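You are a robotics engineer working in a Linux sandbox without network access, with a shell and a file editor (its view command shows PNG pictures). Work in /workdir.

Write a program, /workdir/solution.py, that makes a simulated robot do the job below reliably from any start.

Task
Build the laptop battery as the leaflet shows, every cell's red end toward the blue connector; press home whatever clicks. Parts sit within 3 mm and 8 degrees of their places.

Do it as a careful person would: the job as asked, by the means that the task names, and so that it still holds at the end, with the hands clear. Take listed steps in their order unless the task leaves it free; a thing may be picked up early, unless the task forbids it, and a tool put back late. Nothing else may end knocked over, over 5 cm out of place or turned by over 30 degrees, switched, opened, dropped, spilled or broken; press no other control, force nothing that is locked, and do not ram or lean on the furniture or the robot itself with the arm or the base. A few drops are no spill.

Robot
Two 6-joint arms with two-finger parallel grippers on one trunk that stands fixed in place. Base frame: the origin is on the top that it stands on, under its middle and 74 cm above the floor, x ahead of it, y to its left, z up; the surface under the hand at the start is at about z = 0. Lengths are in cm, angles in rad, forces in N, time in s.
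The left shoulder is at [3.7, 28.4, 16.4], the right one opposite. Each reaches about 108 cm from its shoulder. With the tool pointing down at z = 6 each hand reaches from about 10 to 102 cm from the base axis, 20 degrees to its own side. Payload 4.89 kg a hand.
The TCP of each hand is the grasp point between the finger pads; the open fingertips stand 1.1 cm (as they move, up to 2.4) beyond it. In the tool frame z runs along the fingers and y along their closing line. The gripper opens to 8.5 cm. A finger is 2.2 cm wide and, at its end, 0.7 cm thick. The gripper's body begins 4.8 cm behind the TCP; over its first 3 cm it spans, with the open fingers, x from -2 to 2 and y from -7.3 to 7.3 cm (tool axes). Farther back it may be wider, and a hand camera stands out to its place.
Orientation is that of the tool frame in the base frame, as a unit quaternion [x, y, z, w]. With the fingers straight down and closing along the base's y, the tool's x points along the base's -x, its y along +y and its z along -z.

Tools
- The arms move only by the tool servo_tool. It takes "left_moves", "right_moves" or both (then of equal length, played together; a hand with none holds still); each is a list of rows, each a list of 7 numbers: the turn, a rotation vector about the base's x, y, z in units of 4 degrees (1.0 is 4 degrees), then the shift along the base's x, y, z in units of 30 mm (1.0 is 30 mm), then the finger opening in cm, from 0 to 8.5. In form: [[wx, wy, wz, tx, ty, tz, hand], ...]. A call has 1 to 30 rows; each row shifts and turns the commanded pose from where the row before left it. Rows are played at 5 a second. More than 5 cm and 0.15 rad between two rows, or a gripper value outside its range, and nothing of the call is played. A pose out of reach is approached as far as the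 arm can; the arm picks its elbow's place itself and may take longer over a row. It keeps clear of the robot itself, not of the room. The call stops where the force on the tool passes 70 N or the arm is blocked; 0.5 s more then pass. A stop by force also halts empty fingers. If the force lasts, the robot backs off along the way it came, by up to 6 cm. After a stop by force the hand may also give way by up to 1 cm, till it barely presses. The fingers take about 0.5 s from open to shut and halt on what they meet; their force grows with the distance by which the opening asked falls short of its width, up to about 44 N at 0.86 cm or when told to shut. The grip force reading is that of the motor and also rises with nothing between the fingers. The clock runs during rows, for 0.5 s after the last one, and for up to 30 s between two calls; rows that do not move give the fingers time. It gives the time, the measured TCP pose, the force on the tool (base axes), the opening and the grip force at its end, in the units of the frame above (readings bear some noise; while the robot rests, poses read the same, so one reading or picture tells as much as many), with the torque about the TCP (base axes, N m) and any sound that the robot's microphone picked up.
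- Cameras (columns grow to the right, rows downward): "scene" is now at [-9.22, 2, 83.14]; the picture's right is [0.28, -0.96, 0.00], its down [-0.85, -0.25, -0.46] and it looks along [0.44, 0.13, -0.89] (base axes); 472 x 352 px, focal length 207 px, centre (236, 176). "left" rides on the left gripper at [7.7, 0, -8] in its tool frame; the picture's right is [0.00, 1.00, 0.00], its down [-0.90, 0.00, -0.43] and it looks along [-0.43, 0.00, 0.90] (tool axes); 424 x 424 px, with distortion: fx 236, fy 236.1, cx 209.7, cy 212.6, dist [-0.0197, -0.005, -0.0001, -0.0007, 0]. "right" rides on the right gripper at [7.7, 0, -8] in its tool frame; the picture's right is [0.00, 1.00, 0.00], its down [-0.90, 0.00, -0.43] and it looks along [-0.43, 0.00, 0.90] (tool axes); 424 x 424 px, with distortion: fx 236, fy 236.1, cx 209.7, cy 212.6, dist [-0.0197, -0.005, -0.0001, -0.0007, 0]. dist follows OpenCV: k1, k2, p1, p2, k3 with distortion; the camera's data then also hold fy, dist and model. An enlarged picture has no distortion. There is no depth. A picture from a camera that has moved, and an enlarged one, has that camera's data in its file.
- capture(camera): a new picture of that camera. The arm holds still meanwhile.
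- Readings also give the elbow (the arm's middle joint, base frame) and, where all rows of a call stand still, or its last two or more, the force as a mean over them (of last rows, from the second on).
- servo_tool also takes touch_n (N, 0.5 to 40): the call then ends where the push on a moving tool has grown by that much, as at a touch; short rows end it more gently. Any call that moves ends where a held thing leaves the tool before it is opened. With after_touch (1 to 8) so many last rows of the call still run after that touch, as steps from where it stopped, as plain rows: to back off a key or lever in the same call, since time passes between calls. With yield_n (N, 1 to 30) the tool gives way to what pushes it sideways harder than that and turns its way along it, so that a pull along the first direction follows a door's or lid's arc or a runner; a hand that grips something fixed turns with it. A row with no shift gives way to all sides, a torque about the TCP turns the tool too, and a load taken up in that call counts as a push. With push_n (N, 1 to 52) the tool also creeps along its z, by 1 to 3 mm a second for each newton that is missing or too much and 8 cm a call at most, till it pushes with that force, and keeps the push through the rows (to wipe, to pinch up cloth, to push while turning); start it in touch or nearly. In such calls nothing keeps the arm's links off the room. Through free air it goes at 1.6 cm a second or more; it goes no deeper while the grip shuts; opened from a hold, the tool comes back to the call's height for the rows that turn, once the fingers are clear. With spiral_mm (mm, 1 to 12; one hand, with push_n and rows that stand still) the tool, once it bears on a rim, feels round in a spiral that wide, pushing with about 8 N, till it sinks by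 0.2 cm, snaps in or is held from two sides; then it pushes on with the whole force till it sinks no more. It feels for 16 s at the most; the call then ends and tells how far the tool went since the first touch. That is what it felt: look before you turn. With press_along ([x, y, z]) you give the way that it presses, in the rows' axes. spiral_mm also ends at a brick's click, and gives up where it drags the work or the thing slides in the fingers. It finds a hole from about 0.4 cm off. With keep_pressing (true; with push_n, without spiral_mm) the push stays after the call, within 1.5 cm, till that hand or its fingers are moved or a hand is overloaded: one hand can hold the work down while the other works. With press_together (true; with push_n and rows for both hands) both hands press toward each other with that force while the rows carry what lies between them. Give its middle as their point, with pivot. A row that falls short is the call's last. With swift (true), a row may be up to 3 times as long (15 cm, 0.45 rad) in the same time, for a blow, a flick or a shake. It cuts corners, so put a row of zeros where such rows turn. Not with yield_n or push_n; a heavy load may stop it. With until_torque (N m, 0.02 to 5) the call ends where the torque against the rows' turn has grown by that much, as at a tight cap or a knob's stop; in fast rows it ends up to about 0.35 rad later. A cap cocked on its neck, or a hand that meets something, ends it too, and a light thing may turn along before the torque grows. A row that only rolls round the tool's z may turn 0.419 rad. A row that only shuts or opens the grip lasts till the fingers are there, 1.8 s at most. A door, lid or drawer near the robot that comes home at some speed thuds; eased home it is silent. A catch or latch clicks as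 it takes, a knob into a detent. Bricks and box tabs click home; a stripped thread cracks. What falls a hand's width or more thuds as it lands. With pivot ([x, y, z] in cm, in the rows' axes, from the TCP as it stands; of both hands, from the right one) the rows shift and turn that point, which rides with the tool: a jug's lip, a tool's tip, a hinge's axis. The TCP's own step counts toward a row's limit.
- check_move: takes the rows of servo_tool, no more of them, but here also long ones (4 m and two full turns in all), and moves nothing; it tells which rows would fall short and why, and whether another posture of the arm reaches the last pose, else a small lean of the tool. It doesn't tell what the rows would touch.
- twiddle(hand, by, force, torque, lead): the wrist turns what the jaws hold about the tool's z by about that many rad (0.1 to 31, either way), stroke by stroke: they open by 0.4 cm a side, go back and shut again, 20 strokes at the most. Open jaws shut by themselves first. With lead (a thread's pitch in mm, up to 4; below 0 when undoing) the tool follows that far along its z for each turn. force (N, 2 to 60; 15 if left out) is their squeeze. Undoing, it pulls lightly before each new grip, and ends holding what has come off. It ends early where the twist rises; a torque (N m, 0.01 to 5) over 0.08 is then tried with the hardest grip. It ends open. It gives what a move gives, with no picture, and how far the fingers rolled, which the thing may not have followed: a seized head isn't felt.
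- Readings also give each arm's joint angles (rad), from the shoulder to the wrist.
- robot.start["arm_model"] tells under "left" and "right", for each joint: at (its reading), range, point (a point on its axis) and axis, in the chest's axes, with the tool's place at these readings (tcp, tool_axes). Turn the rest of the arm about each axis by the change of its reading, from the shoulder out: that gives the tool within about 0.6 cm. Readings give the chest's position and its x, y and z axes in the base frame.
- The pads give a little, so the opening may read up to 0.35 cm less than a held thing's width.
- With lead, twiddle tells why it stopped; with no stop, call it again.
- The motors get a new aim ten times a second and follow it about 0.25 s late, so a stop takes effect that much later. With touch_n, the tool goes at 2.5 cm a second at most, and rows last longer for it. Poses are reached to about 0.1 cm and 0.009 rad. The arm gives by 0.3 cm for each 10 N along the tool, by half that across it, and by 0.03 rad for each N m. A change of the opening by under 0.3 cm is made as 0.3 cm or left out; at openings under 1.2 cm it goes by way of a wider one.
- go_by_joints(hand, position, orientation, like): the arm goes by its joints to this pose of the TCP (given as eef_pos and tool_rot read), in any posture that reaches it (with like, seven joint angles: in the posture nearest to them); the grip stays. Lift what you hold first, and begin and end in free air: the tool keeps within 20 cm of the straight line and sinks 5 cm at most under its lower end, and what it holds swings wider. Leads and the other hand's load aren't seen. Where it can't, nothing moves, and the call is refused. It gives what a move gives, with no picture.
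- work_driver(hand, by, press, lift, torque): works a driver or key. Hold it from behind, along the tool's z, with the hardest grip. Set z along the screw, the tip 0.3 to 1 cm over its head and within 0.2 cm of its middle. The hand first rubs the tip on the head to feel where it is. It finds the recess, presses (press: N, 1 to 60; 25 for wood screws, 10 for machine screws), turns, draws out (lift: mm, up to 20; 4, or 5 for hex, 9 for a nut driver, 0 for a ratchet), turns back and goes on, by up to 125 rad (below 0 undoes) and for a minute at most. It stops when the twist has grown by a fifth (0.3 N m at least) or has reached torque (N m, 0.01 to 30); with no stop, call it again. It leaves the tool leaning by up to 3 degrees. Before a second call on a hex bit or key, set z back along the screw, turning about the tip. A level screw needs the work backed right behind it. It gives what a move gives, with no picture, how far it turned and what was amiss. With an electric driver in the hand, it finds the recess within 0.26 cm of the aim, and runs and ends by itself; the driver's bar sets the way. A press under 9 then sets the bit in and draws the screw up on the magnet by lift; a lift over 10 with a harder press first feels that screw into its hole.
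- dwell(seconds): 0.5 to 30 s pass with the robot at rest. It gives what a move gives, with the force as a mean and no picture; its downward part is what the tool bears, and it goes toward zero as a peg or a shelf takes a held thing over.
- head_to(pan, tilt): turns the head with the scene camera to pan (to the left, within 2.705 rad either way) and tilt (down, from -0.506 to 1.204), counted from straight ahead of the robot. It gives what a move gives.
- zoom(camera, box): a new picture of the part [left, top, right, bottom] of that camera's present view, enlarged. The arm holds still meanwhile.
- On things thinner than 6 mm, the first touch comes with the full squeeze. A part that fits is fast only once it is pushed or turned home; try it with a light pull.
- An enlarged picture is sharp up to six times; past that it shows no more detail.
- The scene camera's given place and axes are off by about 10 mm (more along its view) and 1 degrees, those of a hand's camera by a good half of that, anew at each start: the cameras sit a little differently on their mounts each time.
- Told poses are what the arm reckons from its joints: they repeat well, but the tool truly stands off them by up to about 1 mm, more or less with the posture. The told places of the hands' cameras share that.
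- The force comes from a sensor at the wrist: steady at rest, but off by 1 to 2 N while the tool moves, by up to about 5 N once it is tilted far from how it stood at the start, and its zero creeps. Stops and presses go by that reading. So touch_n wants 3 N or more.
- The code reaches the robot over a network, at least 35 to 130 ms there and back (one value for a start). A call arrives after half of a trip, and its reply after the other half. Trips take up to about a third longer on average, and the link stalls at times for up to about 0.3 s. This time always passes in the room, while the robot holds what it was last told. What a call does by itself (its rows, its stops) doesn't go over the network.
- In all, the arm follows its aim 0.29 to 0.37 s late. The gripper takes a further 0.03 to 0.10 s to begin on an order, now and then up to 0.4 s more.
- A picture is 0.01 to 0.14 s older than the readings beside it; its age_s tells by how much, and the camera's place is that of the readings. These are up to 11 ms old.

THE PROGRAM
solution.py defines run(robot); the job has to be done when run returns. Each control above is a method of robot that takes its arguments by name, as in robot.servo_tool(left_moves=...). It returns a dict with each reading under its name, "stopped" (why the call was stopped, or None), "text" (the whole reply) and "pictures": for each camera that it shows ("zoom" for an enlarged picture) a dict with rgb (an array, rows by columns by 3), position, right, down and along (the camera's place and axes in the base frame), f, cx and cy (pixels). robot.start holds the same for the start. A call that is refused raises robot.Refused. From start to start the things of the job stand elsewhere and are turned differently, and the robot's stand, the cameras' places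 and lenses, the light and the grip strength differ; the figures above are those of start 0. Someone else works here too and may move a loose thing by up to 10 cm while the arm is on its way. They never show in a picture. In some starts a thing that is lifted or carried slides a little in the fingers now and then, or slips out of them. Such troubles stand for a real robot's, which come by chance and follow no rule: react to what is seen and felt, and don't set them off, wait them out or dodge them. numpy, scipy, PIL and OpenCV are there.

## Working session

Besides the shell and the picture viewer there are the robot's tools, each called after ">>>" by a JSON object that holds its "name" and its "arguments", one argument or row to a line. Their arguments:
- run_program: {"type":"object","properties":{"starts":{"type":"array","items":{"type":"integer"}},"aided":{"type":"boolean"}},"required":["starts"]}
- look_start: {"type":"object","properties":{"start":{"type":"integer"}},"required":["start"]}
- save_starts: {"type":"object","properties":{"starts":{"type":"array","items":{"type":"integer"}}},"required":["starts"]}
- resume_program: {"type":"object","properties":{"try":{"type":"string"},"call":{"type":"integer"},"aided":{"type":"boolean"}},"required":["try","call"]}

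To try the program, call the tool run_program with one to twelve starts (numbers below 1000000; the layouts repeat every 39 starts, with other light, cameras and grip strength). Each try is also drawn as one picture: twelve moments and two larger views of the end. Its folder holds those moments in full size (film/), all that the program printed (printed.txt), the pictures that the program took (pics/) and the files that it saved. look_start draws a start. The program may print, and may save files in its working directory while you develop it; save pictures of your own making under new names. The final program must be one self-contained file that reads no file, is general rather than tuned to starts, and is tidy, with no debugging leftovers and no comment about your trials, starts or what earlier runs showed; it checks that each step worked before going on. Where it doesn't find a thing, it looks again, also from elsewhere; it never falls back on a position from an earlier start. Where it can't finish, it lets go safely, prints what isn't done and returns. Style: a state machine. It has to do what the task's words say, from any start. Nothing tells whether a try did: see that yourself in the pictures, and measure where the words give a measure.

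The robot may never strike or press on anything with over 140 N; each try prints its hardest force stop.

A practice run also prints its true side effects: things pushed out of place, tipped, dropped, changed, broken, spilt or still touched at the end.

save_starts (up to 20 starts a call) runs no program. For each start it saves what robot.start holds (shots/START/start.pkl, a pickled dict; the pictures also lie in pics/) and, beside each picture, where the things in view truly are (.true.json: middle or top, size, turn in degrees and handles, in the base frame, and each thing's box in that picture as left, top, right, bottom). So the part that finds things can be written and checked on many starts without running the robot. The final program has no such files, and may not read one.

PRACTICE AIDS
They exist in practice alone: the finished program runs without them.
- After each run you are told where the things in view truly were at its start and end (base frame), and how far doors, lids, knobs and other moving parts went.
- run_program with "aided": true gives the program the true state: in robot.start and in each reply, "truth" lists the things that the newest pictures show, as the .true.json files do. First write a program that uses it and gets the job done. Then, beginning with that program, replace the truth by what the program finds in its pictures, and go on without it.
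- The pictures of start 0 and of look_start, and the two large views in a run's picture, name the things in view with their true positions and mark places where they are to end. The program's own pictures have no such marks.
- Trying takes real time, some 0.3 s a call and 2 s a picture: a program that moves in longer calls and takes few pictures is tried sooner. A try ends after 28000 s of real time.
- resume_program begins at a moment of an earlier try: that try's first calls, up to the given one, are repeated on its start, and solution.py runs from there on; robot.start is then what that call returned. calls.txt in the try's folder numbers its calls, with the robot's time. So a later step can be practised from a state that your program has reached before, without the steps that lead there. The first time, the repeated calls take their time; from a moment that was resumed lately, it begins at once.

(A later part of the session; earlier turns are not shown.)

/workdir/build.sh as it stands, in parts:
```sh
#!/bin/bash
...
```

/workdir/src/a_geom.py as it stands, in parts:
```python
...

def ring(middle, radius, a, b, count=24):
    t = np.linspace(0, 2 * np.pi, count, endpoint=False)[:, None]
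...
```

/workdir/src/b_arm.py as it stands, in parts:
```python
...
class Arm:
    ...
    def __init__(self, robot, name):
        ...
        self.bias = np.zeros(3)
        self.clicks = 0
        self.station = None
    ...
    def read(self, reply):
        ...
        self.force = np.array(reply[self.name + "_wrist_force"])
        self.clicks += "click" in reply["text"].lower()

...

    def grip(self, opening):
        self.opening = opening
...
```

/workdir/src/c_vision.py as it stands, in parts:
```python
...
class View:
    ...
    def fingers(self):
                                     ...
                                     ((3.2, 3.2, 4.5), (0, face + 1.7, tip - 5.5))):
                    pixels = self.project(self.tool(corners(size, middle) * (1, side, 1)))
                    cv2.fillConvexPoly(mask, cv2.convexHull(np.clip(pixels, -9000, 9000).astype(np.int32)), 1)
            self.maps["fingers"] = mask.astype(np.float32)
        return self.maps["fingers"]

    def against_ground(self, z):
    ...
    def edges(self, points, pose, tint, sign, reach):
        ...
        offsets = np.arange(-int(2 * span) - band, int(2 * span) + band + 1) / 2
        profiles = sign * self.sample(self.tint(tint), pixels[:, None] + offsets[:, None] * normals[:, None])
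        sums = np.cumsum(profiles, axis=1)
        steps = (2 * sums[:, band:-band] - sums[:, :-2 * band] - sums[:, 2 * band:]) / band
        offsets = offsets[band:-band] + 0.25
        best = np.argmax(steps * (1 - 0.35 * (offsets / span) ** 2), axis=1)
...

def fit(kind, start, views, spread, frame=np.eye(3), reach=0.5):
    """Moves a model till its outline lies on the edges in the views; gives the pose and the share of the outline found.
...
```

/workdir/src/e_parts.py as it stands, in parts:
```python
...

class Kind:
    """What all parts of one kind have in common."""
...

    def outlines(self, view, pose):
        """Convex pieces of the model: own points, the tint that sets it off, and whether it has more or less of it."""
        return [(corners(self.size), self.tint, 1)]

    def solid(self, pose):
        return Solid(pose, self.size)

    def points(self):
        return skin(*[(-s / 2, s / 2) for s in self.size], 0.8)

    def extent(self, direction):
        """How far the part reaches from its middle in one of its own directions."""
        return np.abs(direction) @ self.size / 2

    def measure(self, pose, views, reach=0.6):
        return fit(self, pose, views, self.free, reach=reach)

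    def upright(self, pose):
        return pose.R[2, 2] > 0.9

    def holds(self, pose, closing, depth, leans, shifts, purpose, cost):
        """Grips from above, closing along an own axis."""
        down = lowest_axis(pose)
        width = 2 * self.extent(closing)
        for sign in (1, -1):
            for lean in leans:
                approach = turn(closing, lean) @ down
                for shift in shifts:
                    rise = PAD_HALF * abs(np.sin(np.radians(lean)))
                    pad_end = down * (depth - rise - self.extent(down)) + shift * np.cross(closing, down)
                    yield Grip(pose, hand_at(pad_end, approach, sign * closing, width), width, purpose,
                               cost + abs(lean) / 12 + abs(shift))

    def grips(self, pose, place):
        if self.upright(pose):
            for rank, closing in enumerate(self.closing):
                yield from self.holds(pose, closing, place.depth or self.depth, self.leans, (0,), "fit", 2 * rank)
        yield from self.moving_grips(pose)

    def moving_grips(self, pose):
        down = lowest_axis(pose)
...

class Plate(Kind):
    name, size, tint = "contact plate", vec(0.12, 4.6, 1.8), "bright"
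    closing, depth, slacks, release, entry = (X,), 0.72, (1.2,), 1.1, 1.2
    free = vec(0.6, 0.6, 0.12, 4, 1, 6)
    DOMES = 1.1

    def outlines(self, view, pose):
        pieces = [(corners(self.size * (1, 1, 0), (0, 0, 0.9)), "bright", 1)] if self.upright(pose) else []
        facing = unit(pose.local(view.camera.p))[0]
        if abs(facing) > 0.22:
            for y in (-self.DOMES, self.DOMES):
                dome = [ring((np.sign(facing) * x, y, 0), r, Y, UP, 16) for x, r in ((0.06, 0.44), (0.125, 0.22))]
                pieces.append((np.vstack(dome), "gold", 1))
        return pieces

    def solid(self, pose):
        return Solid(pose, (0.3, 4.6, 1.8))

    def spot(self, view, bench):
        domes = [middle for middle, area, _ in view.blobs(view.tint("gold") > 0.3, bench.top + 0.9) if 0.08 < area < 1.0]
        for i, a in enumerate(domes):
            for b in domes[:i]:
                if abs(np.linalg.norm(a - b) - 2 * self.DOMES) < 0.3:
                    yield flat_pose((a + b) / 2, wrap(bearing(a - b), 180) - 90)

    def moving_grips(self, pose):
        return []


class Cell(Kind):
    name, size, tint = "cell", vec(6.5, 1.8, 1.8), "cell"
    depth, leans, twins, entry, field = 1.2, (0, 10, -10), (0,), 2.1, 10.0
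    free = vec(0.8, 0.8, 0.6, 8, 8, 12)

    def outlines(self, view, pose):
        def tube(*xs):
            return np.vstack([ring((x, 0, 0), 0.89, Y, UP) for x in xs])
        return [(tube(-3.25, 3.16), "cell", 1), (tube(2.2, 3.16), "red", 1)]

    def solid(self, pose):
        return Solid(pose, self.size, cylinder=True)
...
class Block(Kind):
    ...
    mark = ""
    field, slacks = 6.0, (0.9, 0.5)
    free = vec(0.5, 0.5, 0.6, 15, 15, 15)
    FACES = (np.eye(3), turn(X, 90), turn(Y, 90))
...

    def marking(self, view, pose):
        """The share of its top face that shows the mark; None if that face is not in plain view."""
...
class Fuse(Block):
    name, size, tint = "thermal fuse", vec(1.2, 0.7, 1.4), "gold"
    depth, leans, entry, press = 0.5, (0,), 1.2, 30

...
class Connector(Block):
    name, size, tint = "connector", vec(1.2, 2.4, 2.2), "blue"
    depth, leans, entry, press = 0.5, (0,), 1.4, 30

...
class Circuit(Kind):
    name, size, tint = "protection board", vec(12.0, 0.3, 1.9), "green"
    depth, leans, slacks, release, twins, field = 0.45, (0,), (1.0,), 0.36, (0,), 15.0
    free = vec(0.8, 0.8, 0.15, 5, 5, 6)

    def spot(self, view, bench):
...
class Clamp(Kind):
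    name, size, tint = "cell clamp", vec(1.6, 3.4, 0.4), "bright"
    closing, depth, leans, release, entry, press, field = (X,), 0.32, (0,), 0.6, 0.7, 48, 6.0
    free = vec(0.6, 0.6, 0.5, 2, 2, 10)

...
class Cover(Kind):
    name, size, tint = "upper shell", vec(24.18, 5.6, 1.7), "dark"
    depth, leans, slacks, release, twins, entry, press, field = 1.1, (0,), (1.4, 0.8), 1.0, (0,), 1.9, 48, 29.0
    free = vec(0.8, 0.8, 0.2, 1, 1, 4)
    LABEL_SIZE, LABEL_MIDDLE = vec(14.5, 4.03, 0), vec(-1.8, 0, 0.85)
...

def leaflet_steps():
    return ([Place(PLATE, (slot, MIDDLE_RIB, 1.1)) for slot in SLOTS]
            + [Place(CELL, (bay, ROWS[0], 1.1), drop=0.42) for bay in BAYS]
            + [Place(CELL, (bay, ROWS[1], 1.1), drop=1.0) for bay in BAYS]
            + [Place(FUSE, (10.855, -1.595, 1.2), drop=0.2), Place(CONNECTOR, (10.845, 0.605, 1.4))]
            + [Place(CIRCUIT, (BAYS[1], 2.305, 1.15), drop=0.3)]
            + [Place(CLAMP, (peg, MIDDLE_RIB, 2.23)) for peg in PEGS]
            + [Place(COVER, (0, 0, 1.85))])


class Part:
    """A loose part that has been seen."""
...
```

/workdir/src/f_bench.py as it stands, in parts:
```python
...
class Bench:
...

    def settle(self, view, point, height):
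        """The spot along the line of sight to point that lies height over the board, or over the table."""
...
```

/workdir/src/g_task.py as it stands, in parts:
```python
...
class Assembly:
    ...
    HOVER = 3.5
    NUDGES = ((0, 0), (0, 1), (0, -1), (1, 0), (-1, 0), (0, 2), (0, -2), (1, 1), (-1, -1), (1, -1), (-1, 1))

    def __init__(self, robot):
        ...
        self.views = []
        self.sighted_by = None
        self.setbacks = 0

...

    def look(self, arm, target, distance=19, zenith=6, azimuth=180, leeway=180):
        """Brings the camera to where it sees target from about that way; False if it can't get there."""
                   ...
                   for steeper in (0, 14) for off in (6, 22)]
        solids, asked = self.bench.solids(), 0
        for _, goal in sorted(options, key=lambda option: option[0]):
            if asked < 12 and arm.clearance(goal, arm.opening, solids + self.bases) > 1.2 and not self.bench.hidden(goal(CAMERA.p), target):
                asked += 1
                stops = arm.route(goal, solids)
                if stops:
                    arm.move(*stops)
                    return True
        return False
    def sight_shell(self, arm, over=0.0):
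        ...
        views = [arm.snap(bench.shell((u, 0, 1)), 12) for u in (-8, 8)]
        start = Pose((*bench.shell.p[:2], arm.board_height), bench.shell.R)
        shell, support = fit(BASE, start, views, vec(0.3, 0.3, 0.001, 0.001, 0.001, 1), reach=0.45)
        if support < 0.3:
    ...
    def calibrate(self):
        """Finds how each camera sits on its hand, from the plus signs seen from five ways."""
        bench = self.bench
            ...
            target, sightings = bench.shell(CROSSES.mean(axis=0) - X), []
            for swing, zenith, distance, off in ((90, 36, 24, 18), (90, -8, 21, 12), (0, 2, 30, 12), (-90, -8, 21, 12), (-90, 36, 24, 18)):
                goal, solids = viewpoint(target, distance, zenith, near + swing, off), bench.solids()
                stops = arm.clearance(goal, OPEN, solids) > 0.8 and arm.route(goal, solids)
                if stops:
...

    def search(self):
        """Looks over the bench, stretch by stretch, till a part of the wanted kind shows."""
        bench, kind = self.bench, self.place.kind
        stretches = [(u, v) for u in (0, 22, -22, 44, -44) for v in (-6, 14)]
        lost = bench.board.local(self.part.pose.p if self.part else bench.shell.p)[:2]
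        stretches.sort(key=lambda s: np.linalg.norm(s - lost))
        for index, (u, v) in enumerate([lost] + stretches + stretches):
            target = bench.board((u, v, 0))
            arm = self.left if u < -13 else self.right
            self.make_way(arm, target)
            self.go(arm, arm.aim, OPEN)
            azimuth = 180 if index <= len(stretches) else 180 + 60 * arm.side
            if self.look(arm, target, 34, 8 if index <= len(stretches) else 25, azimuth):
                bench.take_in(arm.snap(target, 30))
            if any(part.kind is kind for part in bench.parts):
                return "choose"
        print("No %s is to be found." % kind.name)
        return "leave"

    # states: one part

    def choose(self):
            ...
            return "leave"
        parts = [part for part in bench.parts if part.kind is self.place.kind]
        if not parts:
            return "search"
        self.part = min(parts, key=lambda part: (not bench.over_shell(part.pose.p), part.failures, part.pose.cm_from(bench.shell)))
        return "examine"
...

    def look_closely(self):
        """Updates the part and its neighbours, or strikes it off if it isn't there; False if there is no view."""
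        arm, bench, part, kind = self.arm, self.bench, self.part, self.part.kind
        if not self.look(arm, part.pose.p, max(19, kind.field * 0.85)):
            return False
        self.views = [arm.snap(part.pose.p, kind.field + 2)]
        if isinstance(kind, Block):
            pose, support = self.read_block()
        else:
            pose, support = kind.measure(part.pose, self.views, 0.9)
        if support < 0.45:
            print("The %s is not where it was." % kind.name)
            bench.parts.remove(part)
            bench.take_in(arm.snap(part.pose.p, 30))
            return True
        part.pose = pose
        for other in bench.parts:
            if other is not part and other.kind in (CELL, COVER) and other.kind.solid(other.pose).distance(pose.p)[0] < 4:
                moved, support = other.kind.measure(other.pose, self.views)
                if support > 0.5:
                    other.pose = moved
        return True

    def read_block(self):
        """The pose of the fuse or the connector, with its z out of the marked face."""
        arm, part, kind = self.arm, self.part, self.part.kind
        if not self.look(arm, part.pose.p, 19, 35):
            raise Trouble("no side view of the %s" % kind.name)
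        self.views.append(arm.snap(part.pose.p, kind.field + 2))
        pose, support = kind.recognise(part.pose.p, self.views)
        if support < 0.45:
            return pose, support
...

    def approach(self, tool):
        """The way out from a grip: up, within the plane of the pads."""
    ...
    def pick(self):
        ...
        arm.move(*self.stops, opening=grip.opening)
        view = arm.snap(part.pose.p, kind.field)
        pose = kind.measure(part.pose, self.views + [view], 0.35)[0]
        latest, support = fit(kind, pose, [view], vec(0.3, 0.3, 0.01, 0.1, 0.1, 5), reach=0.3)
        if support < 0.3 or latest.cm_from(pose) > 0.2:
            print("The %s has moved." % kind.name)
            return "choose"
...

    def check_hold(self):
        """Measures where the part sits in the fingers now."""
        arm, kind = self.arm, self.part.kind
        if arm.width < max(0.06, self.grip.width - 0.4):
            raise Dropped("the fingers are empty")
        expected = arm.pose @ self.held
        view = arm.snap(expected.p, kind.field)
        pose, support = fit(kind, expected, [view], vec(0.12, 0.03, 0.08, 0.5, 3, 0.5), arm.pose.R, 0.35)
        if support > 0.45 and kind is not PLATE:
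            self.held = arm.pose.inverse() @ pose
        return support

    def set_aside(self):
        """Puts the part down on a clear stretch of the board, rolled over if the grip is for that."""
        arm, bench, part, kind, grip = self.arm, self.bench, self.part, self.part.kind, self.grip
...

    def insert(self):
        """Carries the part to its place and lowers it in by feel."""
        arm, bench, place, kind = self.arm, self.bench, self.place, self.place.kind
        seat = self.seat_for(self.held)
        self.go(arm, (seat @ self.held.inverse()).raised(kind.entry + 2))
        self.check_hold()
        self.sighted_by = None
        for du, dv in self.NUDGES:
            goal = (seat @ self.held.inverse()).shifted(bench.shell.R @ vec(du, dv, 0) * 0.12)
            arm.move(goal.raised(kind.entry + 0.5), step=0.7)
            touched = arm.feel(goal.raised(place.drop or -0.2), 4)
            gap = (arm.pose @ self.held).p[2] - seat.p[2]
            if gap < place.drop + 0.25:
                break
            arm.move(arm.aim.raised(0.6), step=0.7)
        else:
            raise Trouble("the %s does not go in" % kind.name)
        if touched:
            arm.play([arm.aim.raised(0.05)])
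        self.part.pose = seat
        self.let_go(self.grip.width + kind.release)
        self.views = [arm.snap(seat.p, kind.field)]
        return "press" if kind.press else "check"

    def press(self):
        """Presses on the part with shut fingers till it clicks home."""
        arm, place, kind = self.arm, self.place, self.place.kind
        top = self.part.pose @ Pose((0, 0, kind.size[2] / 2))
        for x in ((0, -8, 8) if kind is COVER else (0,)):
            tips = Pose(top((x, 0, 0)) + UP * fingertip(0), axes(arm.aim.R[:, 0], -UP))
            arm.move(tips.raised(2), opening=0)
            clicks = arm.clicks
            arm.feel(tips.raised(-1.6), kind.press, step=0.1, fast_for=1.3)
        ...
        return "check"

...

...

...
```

```bash
cd /workdir; cp -r src /tmp/src_v1; python3 - <<'E'
import re
def sub(path, old, new, count=1):
    s=open(path).read()
    assert old in s, (path, old[:60])
    open(path,'w').write(s.replace(old,new,count))
A='src/b_arm.py'
sub(A,'self.clicks = 0','self.snaps = 0\n        self.board_height = None')
sub(A,'self.clicks += "click" in reply["text"].lower()','self.snaps += any("snap" in line or "click" in line for line in reply["text"].splitlines() if line.startswith("heard"))')
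sub(A,'''    def grip(self, opening):''','''    def push(self, most):
        """Presses straight down, ever harder, till a catch snaps or the force is reached; True if one snapped."""
        snaps = self.snaps
        for _ in range(12):
            if self.snaps > snaps or self.force[2] > most - 2:
                break
            self.play([self.aim.raised(-min(0.25, 0.03 * (most - self.force[2])))])
        return self.snaps > snaps

    def grip(self, opening):''')
V='src/c_vision.py'
sub(V,'''                    pixels = self.project(self.tool(corners(size, middle) * (1, side, 1)))
                    cv2.fillConvexPoly(mask, cv2.convexHull(np.clip(pixels, -9000, 9000).astype(np.int32)), 1)
            self.maps["fingers"] = mask.astype(np.float32)
        return self.maps["fingers"]
''','''                    mask |= self.silhouette(self.tool(corners(size, middle) * (1, side, 1)))
            self.maps["fingers"] = mask.astype(np.float32)
        return self.maps["fingers"]

    def silhouette(self, points):
        """The pixels that a convex body covers."""
        hull = cv2.convexHull(np.clip(self.project(points), -9000, 9000).round().astype(np.int32))
        return cv2.fillConvexPoly(np.zeros(self.grey.shape, np.uint8), hull, 1)
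''')
sub(V,'''        profiles = sign * self.sample(self.tint(tint), pixels[:, None] + offsets[:, None] * normals[:, None])
        sums = np.cumsum(profiles, axis=1)
        steps = (2 * sums[:, band:-band] - sums[:, :-2 * band] - sums[:, 2 * band:]) / band
''','''        sums = np.cumsum(self.sample(self.tint(tint), pixels[:, None] + offsets[:, None] * normals[:, None]), axis=1)
        steps = (2 * sums[:, band:-band] - sums[:, :-2 * band] - sums[:, 2 * band:]) / band
        steps = sign * steps if sign else np.abs(steps)
''')
sub(V,'''def fit(kind, start''','''LEVEL = vec(0.5, 0.5, 0.02, 0.1, 0.1, 10)


def fit(kind, start''')
G='src/a_geom.py'
sub(G,'''def ring(''','''def bevelled(size, bevel):
    return np.vstack([corners(size - 2 * bevel * (1 - axis)) for axis in np.eye(3)])


def ring(''')
E
cat > /tmp/a.py <<'E'
exec(open('/workdir/dev/off.py').read())
D,arms,V=load('017_start4')
for i in (25,32,39,46,55,62,69,78,95,117,145,156,len(V)-1):
    print(i,[(t['centre'][1],t['tilt']) for t in V[i].truth if 'plate' in t['name'] and t['centre'][0]>33])
E
python3 /tmp/a.py
```

```text
25 [(21.7, 0)]
32 [(15.0, 2)]
39 [(8.2, 7)]
46 [(1.3, 8)]
55 [(21.7, 0), (14.8, 6)]
62 [(14.9, 0), (8.0, 0)]
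69 [(8.1, 0), (1.1, 0)]
78 [(21.9, 9), (14.9, 0)]
95 [(8.1, 0), (1.1, 0)]
117 [(1.1, 0)]
145 [(1.1, 0)]
156 [(14.8, 0), (8.0, 0)]
207 [(14.8, 0), (8.0, 0)]
```

```bash
cd /workdir; python3 - <<'E'
def sub(path, old, new, count=1):
    s=open(path).read()
    assert old in s, (path, old[:60])
    open(path,'w').write(s.replace(old,new,count))
def between(path, a, b, new):
    s=open(path).read(); i=s.index(a); j=s.index(b,i) if b else len(s)
    open(path,'w').write(s[:i]+new+s[j:])
P='src/e_parts.py'
between(P,'class Kind:','    def outlines','''def laid_flat(pose):
    """The pose turned the least so that one of its own axes points straight down."""
    down = pose.R @ lowest_axis(pose)
    return pose.turned(turn(np.cross(down, -UP) + 1e-9, angle_between(down, -UP)), pose.p)


class Kind:
    """What all parts of one kind have in common."""

    name, size, tint = "", None, ""
    closing = (Y,)          # own axes along which the fingers may close to put it in
    depth = 0.6             # how far the fingertips reach below its top
    leans = (0, 12, -12)    # how the hand may lean about the closing line for that
    slacks = (1.1, 0.6)     # how much wider than the part the fingers open to reach for it
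    release = 0.5           # and to let go of it in the shell
    twins = (0, 180)        # turns about its z after which it looks the same
    entry = 1.3             # height over its seat at which it can first meet something
    caught = 0.45           # if it stops higher than this over its seat, it has missed its place
    nudge = 4               # force with which it is felt in
    snaps = False           # whether it has to be pressed home
    press_points = (0,)     # where along its x the fingertips press or feel its top
    field = 8.0             # span of a close picture
    free = vec(0.6, 0.6, 0.5, 6, 6, 10)

''')
sub(P,'''    def upright(self, pose):''','''    def sides(self, pose):
        """The ways, as azimuths, from which it is looked at besides from above."""
        return (180,)

    def recognise(self, pose, views, bench):
        """Its pose near the given one, and how well the views bear that out."""
        return bench.lay(self, views, *self.measure(pose, views, 0.9))

    def upright(self, pose):''')
between(P,'class Plate(Kind):','class Cell(Kind):','''class Plate(Kind):
    name, size, tint = "contact plate", vec(0.12, 4.6, 1.8), "bright"
    slacks, entry, press_points = (1.0, 0.6), 1.2, ()
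    DOMES = 1.1

    def domes(self, side):
        return [np.vstack([ring((side * x, y, 0), r, Y, UP, 16) for x, r in ((0.06, 0.44), (0.125, 0.22))])
                for y in (-self.DOMES, self.DOMES)]

    def outlines(self, view, pose):
        facing = unit(pose.local(view.camera.p))
        pieces = [(corners(self.size * (1, 1, 0), (0, 0, 0.9)), "bright", 1)] if self.upright(pose) and facing[2] > 0.3 else []
        if abs(facing[0]) > 0.22:
            pieces += [(dome, "gold", 1) for dome in self.domes(np.sign(facing[0]))] + [(corners(self.size), "bright", 0)]
        return pieces

    def solid(self, pose):
        return Solid(pose, (0.3, 4.6, 1.8))

    def extent(self, direction):
        return max(super().extent(direction), 0.125)

    def dome_pairs(self, view, z, slack):
        domes = [middle for middle, area, _ in view.blobs(view.tint("gold") > 0.3, z) if 0.08 < area < 1.0]
        return [(a, b) for i, a in enumerate(domes) for b in domes[:i] if abs(np.linalg.norm(a - b) - 2 * self.DOMES) < slack]

    def spot(self, view, bench):
        for a, b in self.dome_pairs(view, bench.top + 0.9, 0.3):
            along, toward = unit(a - b), view.camera.p - a
            yield Pose((a + b) / 2, axes(toward - (toward @ along) * along, UP))

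    def sides(self, pose):
        front = bearing(pose.R[:, 0] + pose.R[:, 2] * (0 if self.upright(pose) else 1e-3))
        return front - 35, front + 35

    def recognise(self, pose, views, bench):
        pairs = [min(self.dome_pairs(view, pose.p[2], 0.6), key=lambda pair: np.linalg.norm(sum(pair) / 2 - pose.p), default=None)
                 for view in views[-2:]]
        if None in pairs or len(views) < 3:
            return pose, 0.0
        first, second = (np.array(sorted(pair, key=lambda dome: dome @ pose.R[:, 1])) for pair in pairs)
        domes, gaps = triangulate(views[-2], views[-2].project(first), views[-1], views[-1].project(second))
        if gaps.max() > 0.3 or np.linalg.norm(domes.mean(axis=0) - pose.p) > 2:
            return pose, 0.0
        along = unit(domes[1] - domes[0])
        results = []
        for tip in range(-75, 91, 15):
            start = Pose(domes.mean(axis=0), axes(np.cross(along, UP), UP - along[2] * along) @ turn(Y, tip))
            start = start.shifted(-0.09 * np.sign(start.local(views[-1].camera.p)[0]) * start.R[:, 0])
            if start.p[2] - self.extent(start.R[2]) > bench.ground(start.p) - 0.35:
                results.append(fit(self, start, views, vec(0.1, 0.1, 0.1, 2, 8, 2), start.R, 0.2))
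        found, support = max(results, key=lambda result: result[1], default=(pose, 0.0))
        if found.R[2, 2] < 0:
            found = found @ Pose((0, 0, 0), turn(X, 180))
        if found.local(views[-1].camera.p)[0] < 0:
            found = found @ flat_pose((0, 0, 0), 180)
        return bench.lay(self, views, found, support)

    def moving_grips(self, pose):
        return []


''')
sub(P,'''    depth, leans, twins, entry, field = 1.2, (0, 10, -10), (0,), 2.1, 10.0
''','''    depth, leans, twins, entry, caught, field = 1.2, (0, 10, -10), (0,), 2.1, 1.3, 10.0
''')
between(P,'    def solid(self, pose):\n        return Solid(pose, self.size)\n\n    def recognise(self, place, views)','    def marking','''    def outlines(self, view, pose):
        return [(bevelled(self.size, 0.06), self.tint, 1)]

    def sides(self, pose):
        return 140, 220

    def recognise(self, pose, views, bench):
        masks, middles = [], []
        for view in views:
            mask = cv2.morphologyEx((view.tint(self.tint) > 0.5).astype(np.uint8), cv2.MORPH_CLOSE, np.ones((9, 9))) > 0
            blobs = [b for b in view.blobs(mask, pose.p[2]) if b[1] > 0.4 * np.prod(np.sort(self.size)[:2])]
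            if not blobs:
                return pose, 0.0
            outline = view.project(min(blobs, key=lambda b: np.linalg.norm(b[0] - pose.p))[2]).astype(np.float32)
            moments = cv2.moments(outline)
            masks.append(outline)
            middles.append(vec(moments["m10"], moments["m01"])[None] / max(moments["m00"], 1e-6))
        middle = np.mean([triangulate(views[i - 1], middles[i - 1], views[i], middles[i])[0][0] for i in range(len(views))], axis=0)
        if not np.linalg.norm(middle - pose.p) < 3:
            return pose, 0.0

        def overlap(guess):
            total = 0
            for view, mask in zip(views, masks):
                hull = cv2.convexHull(view.project(guess(bevelled(self.size, 0.06))).astype(np.float32))
                both = cv2.intersectConvexConvex(hull, mask)[0]
                total += both / (cv2.contourArea(hull) + cv2.contourArea(mask) - both)
            return total

        results = []
        for face in self.FACES:
            for tip in [np.eye(3)] + [turn(axis, sign * 25) for axis in (X, Y) for sign in (1, -1)]:
                guess = max((Pose(middle, turn(UP, yaw) @ tip @ face) for yaw in range(0, 360, 10)), key=overlap)
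                results.append((overlap(guess), tip[2, 2] == 1, guess))
        results.sort(key=lambda result: -result[0])
        fits = [bench.lay(self, views, *self.measure(guess, views, 0.3)) for rank, (_, flat, guess) in enumerate(results) if rank < 3 or flat]
        found, support = max(fits, key=lambda result: result[1] + 0.1 * (laid_flat(result[0]).degrees_from(result[0]) < 1))
        return self.orient(found, views) or found, support

''')
sub(P,'''    field, slacks = 6.0, (0.9, 0.5)
''','''    field, slacks, nudge, snaps = 6.0, (0.9, 0.5), 10, True
''')
sub(P,'depth, leans, entry, press = 0.5, (0,), 1.2, 30','depth, leans, entry, caught = 0.5, (0,), 0.9, 0.28')
sub(P,'depth, leans, entry, press = 0.5, (0,), 1.4, 30','depth, leans, entry, caught = 0.6, (0,), 1.1, 0.28')
sub(P,'''    depth, leans, slacks, release, twins, field = 0.45, (0,), (1.0,), 0.36, (0,), 15.0
    free = vec(0.8, 0.8, 0.15, 5, 5, 6)
''','''    depth, leans, slacks, release, entry, caught, field = 0.45, (0,), (1.0,), 0.36, 1.6, 0.75, 15.0
    free = vec(0.8, 0.8, 0.3, 8, 8, 6)

    def sides(self, pose):
        return (bearing(-pose.R[:, 1] * np.sign(pose.R[0, 1])),)
''')
sub(P,'''    closing, depth, leans, release, entry, press, field = (X,), 0.32, (0,), 0.6, 0.7, 48, 6.0
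''','''    closing, depth, leans, release, entry, caught, field = (X,), 0.3, (0,), 0.6, 0.7, 0.28, 6.0
    nudge, snaps = 8, True
''')
sub(P,'''    depth, leans, slacks, release, twins, entry, press, field = 1.1, (0,), (1.4, 0.8), 1.0, (0,), 1.9, 48, 29.0
''','''    depth, leans, slacks, release, twins, entry, caught, field = 1.1, (0,), (1.4, 0.8), 1.0, (0,), 1.9, 0.5, 29.0
    nudge, snaps, press_points = 8, True, (0, -8, 8)
''')
between(P,'def leaflet_steps','class Part','''def leaflet_steps():
    return ([Place(PLATE, (slot, MIDDLE_RIB, 1.1), depth=0.38 if slot == SLOTS[0] else None) for slot in SLOTS]
            + [Place(CELL, (bay, ROWS[0], 1.1), drop=0.42) for bay in BAYS]
            + [Place(CELL, (bay, ROWS[1], 1.1), drop=1.0) for bay in BAYS]
            + [Place(FUSE, (10.855, -1.595, 1.4)), Place(CONNECTOR, (10.845, 0.605, 1.5))]
            + [Place(CIRCUIT, (BAYS[1], 2.305, 1.15))]
            + [Place(CLAMP, (peg, MIDDLE_RIB, 2.23)) for peg in PEGS]
            + [Place(COVER, (0, 0, 1.85))])


''')
B='src/f_bench.py'
sub(B,'''    def settle(self''','''    def ground(self, p):
        return self.top - (0 if self.over_board(p) else BOARD_SIZE[2])

    def lay(self, kind, views, pose, support):
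        """The pose made to rest flat on the board, the table or a holder, if the views bear that out as well."""
        flat = laid_flat(pose)
        if flat.degrees_from(pose) < 13 and not self.over_shell(pose.p):
            for ground in (self.top, self.top - BOARD_SIZE[2], self.top + 0.8)[:3 if kind is CLAMP else 2]:
                rise = ground + kind.extent(lowest_axis(pose)) - pose.p[2]
                if abs(rise) < 0.35:
                    resting, backing = fit(kind, flat.raised(rise), views, LEVEL, reach=0.3)
                    if backing > support - 0.15:
                        return resting, backing
        return pose, support

    def wanted(self, kind):
        """How many parts of a kind are still to be found."""
        return sum(place.kind is kind and not place.filled for place in self.places) - sum(part.kind is kind for part in self.parts)

    def settle(self''')
T='src/g_task.py'
sub(T,'''        self.sighted_by = None
        self.setbacks = 0''','''        self.sighted_by = self.lost = None
        self.setbacks = 0''')
sub(T,'''        start = Pose((*bench.shell.p[:2], arm.board_height), bench.shell.R)
        shell, support = fit(BASE, start,''','''        bench.board = bench.board.raised(arm.board_height - bench.top)
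        start = bench.shell.raised(bench.top - bench.shell.p[2])
        shell, support = fit(BASE, start,''')
sub(T,'''            for swing, zenith, distance, off in ((90, 36, 24, 18), (90, -8, 21, 12), (0, 2, 30, 12), (-90, -8, 21, 12), (-90, 36, 24, 18)):
                goal, solids = viewpoint(target, distance, zenith, near + swing, off), bench.solids()
''','''            for swing, zenith, distance, off, aside in self.CALIBRATION_VIEWS:
                goal = viewpoint(target + aside * bench.shell.R[:, 0], distance, zenith, near + swing, off)
                solids = bench.solids()
''')
sub(T,'from five ways','from several ways')
sub(T,'''    NUDGES =''','''    CALIBRATION_VIEWS = ((90, 36, 24, 18, 0), (90, -8, 19, 12, 0), (0, 4, 22, 12, -8), (0, 2, 32, 12, 0), (0, 4, 22, 12, 8),
                         (-90, -8, 19, 12, 0), (-90, 36, 24, 18, 0))
    NUDGES =''')
between(T,'    def search(self):','    # states: one part','''    def search(self):
        """Looks over the bench, stretch by stretch, till all parts of the wanted kind have shown."""
        bench, kind = self.bench, self.place.kind
        stretches = [(u, v) for u in (0, 22, -22, 44, -44) for v in (-6, 14)]
        if self.lost is not None:
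            lost = bench.board.local(self.lost)[:2]
            stretches = [lost] + sorted(stretches, key=lambda stretch: np.linalg.norm(stretch - lost))
        self.lost = None
        for zenith, swing in ((8, 0), (28, 60), (28, -60)):
            for u, v in stretches:
                target = bench.board((u, v, 0))
                arm = self.left if u < -13 else self.right
                self.make_way(arm, target)
                if self.look(arm, target, 32, zenith, 180 + swing, opening=OPEN):
                    bench.take_in(arm.snap(target, 28))
                if bench.wanted(kind) <= 0:
                    return "choose"
        print("A %s is nowhere to be found." % kind.name)
        return "leave"

''')
sub(T,'''        parts = [part for part in bench.parts if part.kind is self.place.kind]
        if not parts:
            return "search"
''','''        if bench.wanted(self.place.kind) > 0:
            return "search"
        parts = [part for part in bench.parts if part.kind is self.place.kind]
''')
sub(T,'azimuth=180, leeway=180):','azimuth=180, leeway=180, opening=None):')
sub(T,'''        solids, asked = self.bench.solids(), 0
''','''        solids, asked = self.bench.solids(), 0
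        opening = arm.opening if opening is None else opening
''')
sub(T,'arm.clearance(goal, arm.opening, solids + self.bases) > 1.2','arm.clearance(goal, opening, solids + self.bases) > 1.2')
sub(T,'''                stops = arm.route(goal, solids)
                if stops:
                    arm.move(*stops)
                    return True''','''                stops = arm.route(goal, solids, opening, self.load())
                if stops:
                    arm.move(*stops, opening=opening)
                    return True''')
between(T,'    def look_closely(self):','    def approach(','''    def look_closely(self):
        """Updates the part and its neighbours, or strikes it off if it isn't there; False if there is no view."""
        arm, bench, part, kind = self.arm, self.bench, self.part, self.part.kind
        distance, self.views = max(19, kind.field * 0.85), []
        for zenith, azimuth, leeway in [(6, 180, 180)] + [(35, side, 60) for side in kind.sides(part.pose)]:
            if not self.look(arm, part.pose.p, distance, zenith, azimuth, leeway):
                return False
            self.views.append(arm.snap(part.pose.p, kind.field + 2))
        pose, support = kind.recognise(part.pose, self.views, bench)
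        if support < 0.45:
            print("The %s is not where it was." % kind.name)
            bench.parts.remove(part)
            self.lost = part.pose.p
            return True
        part.pose = self.find_mark(pose) if isinstance(kind, Block) else pose
        for other in bench.parts:
            if other is not part and other.kind in (CELL, COVER) and other.kind.solid(other.pose).distance(pose.p)[0] < 4:
                moved, support = other.kind.measure(other.pose, self.views)
                if support > 0.5:
                    other.pose = moved
        return True

    def find_mark(self, pose):
        """The pose of the fuse or the connector with its z out of the marked face, for which it looks at the ends."""
        arm, kind = self.arm, self.part.kind
        for sign in sorted((1, -1), key=lambda s: s * pose.R[0, 2]):
            if kind.orient(pose, self.views) is None and self.look(arm, pose.p, 19, 38, bearing(sign * pose.R[:, 2]), 30):
                self.views.append(arm.snap(pose.p, kind.field))
        return kind.orient(pose, self.views) or pose

''')
sub(T,'''        view = arm.snap(part.pose.p, kind.field)
        pose = kind.measure(part.pose, self.views + [view], 0.35)[0]
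        latest, support = fit(kind, pose, [view], vec(0.3, 0.3, 0.01, 0.1, 0.1, 5), reach=0.3)
        if support < 0.3 or latest.cm_from(pose) > 0.2:
''','''        pose, support = fit(kind, part.pose, [arm.snap(part.pose.p, kind.field)], vec(0.15, 0.15, 0.01, 0.1, 0.1, 3), reach=0.35)
        if support < 0.3 or pose.cm_from(part.pose) > 0.25:
''')
between(T,'    def check_hold(self):','    def set_aside','''    def check_hold(self):
        """Measures where the part sits in the fingers now, since it may have slid."""
        arm, kind = self.arm, self.part.kind
        if arm.width < max(0.06, self.grip.width - 0.4):
            raise Dropped("the fingers are empty")
        expected = arm.pose @ self.held
        self.views = [arm.snap(expected.p, max(kind.field, 9))]
        near = fit(kind, expected, self.views, vec(0.1, 0.03, 0.06, 0.5, 3, 0.5), arm.pose.R, 0.25)
        far = fit(kind, expected, self.views, vec(0.6, 0.03, 0.6, 0.5, 15, 0.5), arm.pose.R, 0.8)
        pose, support = far if far[1] > near[1] + 0.15 else near
        if support > 0.4:
            self.held = arm.pose.inverse() @ pose

''')
between(T,'    def insert(self):','    # states: trouble','''    def insert(self):
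        """Carries the part to its place and lowers it in by feel."""
        arm, bench, place, kind = self.arm, self.bench, self.place, self.place.kind
        snaps = arm.snaps
        for _ in range(3):
            if self.sighted_by is not arm:
                self.sight_shell(arm, place.seat.p[0])
            seat = self.seat_for(self.held)
            self.go(arm, (seat @ self.held.inverse()).raised(kind.entry + 2))
            self.check_hold()
            self.sighted_by = None
            if self.feel_in(seat):
                break
            arm.move(arm.aim.raised(2), step=1.0)
        else:
            raise Trouble("the %s does not go in" % kind.name)
        self.part.pose, self.home = seat, arm.snaps > snaps
        self.let_go(self.grip.width + kind.release)
        self.views = [arm.snap(seat.p, kind.field)]
        return "press"

    def feel_in(self, seat):
        """Lowers the part at and round its seat till it sinks in; False if it never does."""
        arm, place, kind = self.arm, self.place, self.place.kind
        for du, dv in self.NUDGES:
            snaps = arm.snaps
            goal = (seat @ self.held.inverse()).shifted(self.bench.shell.R @ vec(du, dv, 0) * 0.12)
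            arm.move(goal.raised(kind.entry + 0.3), step=0.7)
            touched = arm.feel(goal.raised(place.drop or -0.1 - 0.04 * kind.nudge), kind.nudge)
            if arm.snaps > snaps or (arm.pose @ self.held).p[2] - seat.p[2] < kind.caught:
                if touched:
                    arm.play([arm.aim.raised(0.03)])
                return True
            arm.move(arm.aim.raised(0.5), step=0.7)
        return False

    def press(self):
        """Feels with shut fingers how high the part stands, and presses it till it snaps home if it is made to."""
        arm, kind = self.arm, self.place.kind
        top = self.part.pose @ Pose((0, 0, kind.size[2] / 2))
        self.standing = 0.0
        for x in kind.press_points:
            tips = Pose(top((x, 0, 0)) + UP * fingertip(0), axes(arm.aim.R[:, 0], -UP))
            arm.move(tips.raised(2.5), opening=0)
            snaps = arm.snaps
            arm.feel(tips.raised(-0.6), 5, fast_for=1.7)
            if kind.snaps and not self.home and arm.pose.p[2] - tips.p[2] < kind.caught + 0.15:
                self.home = arm.snaps > snaps or arm.push(52)
                arm.move(tips.raised(0.8), step=0.5)
                arm.feel(tips.raised(-0.6), 5)
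            self.standing = max(self.standing, arm.pose.p[2] - tips.p[2])
            arm.move(tips.raised(2.5), step=1.0)
        arm.move(arm.aim.raised(2), opening=4)
        return "check"

    def check(self):
        """Looks whether the part sits in its place."""
        arm, bench, place, part, kind = self.arm, self.bench, self.place, self.part, self.place.kind
        twin = bench.shell.inverse() @ part.pose
        self.sight_shell(arm, place.seat.p[0])
        seat = bench.shell @ twin
        self.views.append(arm.snap(seat.p, kind.field))
        part.pose, support = fit(kind, seat, self.views, vec(0.3, 0.3, 0.05, 1, 10 if kind is PLATE else 1, 4), seat.R, 0.4)
        print("   JUDGE", kind.name, "sup %.2f" % support, "off", seat.local(part.pose.p), "deg %.1f" % seat.degrees_from(part.pose), "standing %.2f" % self.standing, "home", self.home)
        place.filled = True
        bench.parts.remove(part)
        return "choose"

''')
sub(T,'''        if self.held is not None:
            self.part.pose = self.arm.pose @ self.held
            self.held = None
''','''        if self.held is not None:
            self.lost, self.held = (self.arm.pose @ self.held).p, None
''')
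E
cat > dev/trace.py <<'E'
import traceback, copy, sys, os
ASM=[None]; CALLS=[0]; T0=time.time()
KEY={'cell':'green battery','upper shell':'upper battery','lower shell':'lower battery'}
def _near(kind,p):
    T=[t for t in TRUTH[0] if KEY.get(kind.name,kind.name) in t['name']]
    return min(T,key=lambda t:np.linalg.norm(np.array(t['centre'])-p)) if T else None
def _truth(kind,p):
    t=_near(kind,p)
    return 'T%s y%d t%d'%(t['centre'],t.get('yaw'),t.get('tilt')) if t else ''
FITS=[]; DEPTH=[0]
_fit=fit
def fit(kind,start,views,spread,frame=np.eye(3),reach=0.5):
    pose,s=_fit(kind,start,views,spread,frame,reach)
    FITS.append(dict(state=TAG[0],kind=kind.name,start=(start.p,start.R),views=[v.index for v in views],spread=spread,frame=frame,reach=reach,pose=(pose.p,pose.R),support=s))
    if not DEPTH[0]:
        d=frame.T@(pose.p-start.p); w=np.degrees(frame.T@rotvec(pose.R@start.R.T))
        print('   #%d %s v%s sup %.2f %s y%.1f t%.1f d%s w%s %s'%(len(FITS)-1,kind.name[-9:],[v.index for v in views],s,pose.p,bearing(pose.R[:,0]),angle_between(pose.R[:,2],UP),d,w.round(1),_truth(kind,pose.p)))
    return pose,s
def _quiet(cls,name,show):
    f=cls.__dict__[name]
    def g(self,*a,**k):
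        DEPTH[0]+=1
        try: r=f(self,*a,**k)
        finally: DEPTH[0]-=1
        if not DEPTH[0]: show(self,r,a)
        return r
    setattr(cls,name,g)
for c in (Kind,*Kind.__subclasses__(),*Block.__subclasses__()):
    if 'recognise' in c.__dict__:
        _quiet(c,'recognise',lambda s,r,a:print('   recognise %s v%s #%d sup %.2f %s y%.1f t%.1f R2%s %s'%(s.name[-9:],[v.index for v in a[1]],len(FITS)-1,r[1],r[0].p,bearing(r[0].R[:,0]),angle_between(r[0].R[:,2],UP),r[0].R[2],_truth(s,r[0].p))))
_quiet(Bench,'take_in',lambda s,r,a:print('   take_in v%d'%a[0].index,{k.name[-5:]:s.wanted(k) for k in LOOSE_KINDS if s.wanted(k)}))
_feel=Arm.feel
def feel(self,goal,*a,**k):
    r=_feel(self,goal,*a,**k); asm=ASM[0]
    gap=' gap %.2f'%((self.pose@asm.held).p[2]-(asm.bench.shell@asm.place.seat).p[2]) if TAG[0]=='insert' else ''
    if r or TAG[0]!='pick': print('   feel',a,'touch' if r else 'free','left',self.pose.p-goal.p,'F',self.force,'w',self.width,gap)
    return r
Arm.feel=feel
_push=Arm.push
def push(self,most):
    z=self.pose.p[2]; r=_push(self,most); print('   push',r,'F',self.force,'dz %.2f'%(self.pose.p[2]-z)); return r
Arm.push=push
_read=Arm.read
def read(self,reply):
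    _read(self,reply); NOW[0]=reply.get('t',0)
    for l in reply['text'].split('\n'):
        if not l.startswith(('t:','left','right','chest','head','stops so far')) and 'as much as was asked' not in l: print('   !!',l[:200],'t=%.1f'%NOW[0],self.pose.p)
Arm.read=read
_mount=solve_mount
def solve_mount(arm,sightings,shell):
    r=_mount(arm,sightings,shell); print('   mount',arm.name,[len(c) for _,c in sightings],'rms %.3f'%r[1],r[0].p,'y%.2f'%bearing(r[0].R[:,0])); return r
_plan=Assembly.plan_grip
def plan_grip(self):
    r=_plan(self); g=self.grip
    print('   plan',self.arm.name,'%s cost %.1f open %.2f roll %d z%s'%(g.purpose,g.cost,g.opening,self.arm.roll(g.tool),g.tool.R[:,2]) if r else None); return r
Assembly.plan_grip=plan_grip
_hold=Assembly.check_hold
def check_hold(self,*a):
    arm=self.arm; before=arm.pose@self.held; r=_hold(self,*a); t=_near(self.part.kind,before.p)
    if t: print('   HOLD %s truth-expected (tool axes) %s tilt %d; taken %s'%(self.part.kind.name[-9:],(np.array(t['centre'])-before.p)@arm.pose.R,t['tilt'],((arm.pose@self.held).p-before.p)@arm.pose.R))
    return r
Assembly.check_hold=check_hold
LAST={}
def verdict(asm):
    sh=[t for t in TRUTH[0] if 'lower battery' in t['name']]
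    if not sh: return
    S=flat_pose(np.array(sh[0]['centre'])*(1,1,0)+(0,0,1),sh[0]['yaw'])
    for i,pl in enumerate(asm.bench.places):
        t=_near(pl.kind,S(pl.seat.p))
        if t and np.linalg.norm(S.local(t['centre'])-pl.seat.p)<1.5:
            LAST[i]=(S.local(t['centre'])-pl.seat.p,wrap(t['yaw']-sh[0]['yaw'],360 if pl.kind.twins==(0,) else 180),t['tilt'])
_snap2=Arm.snap
def snap2(self,*a,**k):
    v=_snap2(self,*a,**k)
    if ASM[0].bench: verdict(ASM[0])
    return v
Arm.snap=snap2
def _state(name):
    f=getattr(Assembly,name)
    def g(self):
        TAG[0]=name
        if name not in('choose',): print('[%s] t=%.0f call=%d %s'%(name,NOW[0],CALLS[0],('%s %s'%(self.place.kind.name,self.place.seat.p[:2])) if self.place and name in('examine','search') else ''),flush=True)
        if name=='choose': checkpoint(self)
        r=f(self)
        if name=='take_stock':
            print('   leaflet',self.bench.leaflet.p,self.bench.leaflet_width,'clutter',[c.pose.p for c in self.bench.clutter])
            print('   '+'; '.join('%s %s %d'%(p.kind.name[-5:],p.pose.p.round(1),bearing(p.pose.R[:,0])) for p in self.bench.parts))
        return after(self,name,r)
    setattr(Assembly,name,g)
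for n in STATES: _state(n)
def checkpoint(asm): pass
def after(asm,name,r): return r
START=int(os.getcwd().split('start')[-1]) if 'start' in os.getcwd() else -1
class Counted:
    def __init__(s,r): s._r=r
    def __getattr__(s,k):
        f=getattr(s._r,k)
        if k in('start','Refused'): return f
        def g(*a,**kw): CALLS[0]+=1; return f(*a,**kw)
        return g
def run(robot):
    out=open('trace.txt','w'); real=sys.stdout
    class Tee:
        def write(s,x): out.write(x); out.flush()
        def flush(s): pass
    sys.stdout=Tee()
    try:
        asm=ASM[0]=Assembly(Counted(robot)); asm.run()
    except BaseException: print(traceback.format_exc())
    bad=[]
    for i,(d,y,t) in sorted(LAST.items()):
        k=asm.bench.places[i].kind; print('   FINAL',i,k.name,d,y,t)
        if np.linalg.norm(d)>0.25 or abs(y)>6 or t>6: bad.append('%d:%s%s y%d t%d'%(i,k.name[-5:],d.round(1),y,t))
    sys.stdout=real; out.close()
    save(fits=FITS)
    L=open('trace.txt').read().split('\n')
    notes=[l[:70] for l in L if l and not l.startswith(('[','   '))]
    print('real %.0f s | %d seen, off: %s | %d notes:'%(time.time()-T0,len(LAST),bad,len(notes)),' | '.join(notes[-4:]))
E
cat > dev/x_goon.py <<'E'
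# dev: skip a place that cannot be filled and go on
def after(asm,name,r):
    if r=='leave' and name in('choose','search') and asm.place is not None:
        print('SKIPPED',asm.place); asm.bench.places.remove(asm.place); asm.bench.places.append(asm.place); asm.place.filled=True; asm.place.seat=asm.place.seat.raised(-30)
        asm.bench.parts=[p for p in asm.bench.parts if p.kind is not asm.place.kind or p.failures<2]
        return 'choose'
    return r
Assembly.TRIES=7
E
sed -i 's/asm.bench.places.remove(asm.place); asm.bench.places.append(asm.place); //' dev/x_goon.py
./build.sh dev/x_goon.py
cat > /tmp/a.py <<'E'
exec(open('/workdir/dev/off.py').read())
D,arms,V=load('017_start4')
F=D['fits']
b=Bench(flat_pose((34.85,10.5,1.01),-89.8))
import time
for k,vs,p in ((FUSE,(98,99,100),(55.5,-13.9,0.4)),(FUSE,(103,104,105),(55.5,-13.9,0.4)),(CONNECTOR,(133,134,135),(45.4,-14.4,1.6)),(CONNECTOR,(127,128,129),(45.4,-10.4,2.1)),(CIRCUIT,(146,147),(26.8,10.5,1.95)),(CELL,(59,60),(42.2,27,1.9))):
    t=time.time(); q,s=k.recognise(flat_pose(p,-90 if k is CIRCUIT else -14),[V[i] for i in vs],b); print(k.name,q.p,q.R[2],bearing(q.R[:,0]),s,time.time()-t)
E
python3 /tmp/a.py
```

```text
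thermal fuse [ 55.47 -14.01   0.4 ] [-0. -1.  0.] 160.66108001155254 0.8363869155134738 0.29406213760375977
thermal fuse [ 55.54 -13.91   0.43] [-0. -1. -0.] 159.7727894986688 0.772841387444355 0.27314019203186035
connector [ 45.41 -14.45   1.65] [-1. -0.  0.] 27.043680461808272 0.8495291632958311 0.2845299243927002
connector [ 45.44 -10.41   2.12] [ 0.  0. -1.] 90.43498521265586 0.8972568475091419 0.2521347999572754
protection board [26.88 10.57  2.19] [0.07 0.09 0.99] -90.05941995598359 0.7632209783603712 0.0368504524230957
cell [42.27 27.03  1.95] [ 0. -0.  1.] -13.855215483976265 0.8116735478683447 0.07215642929077148
```

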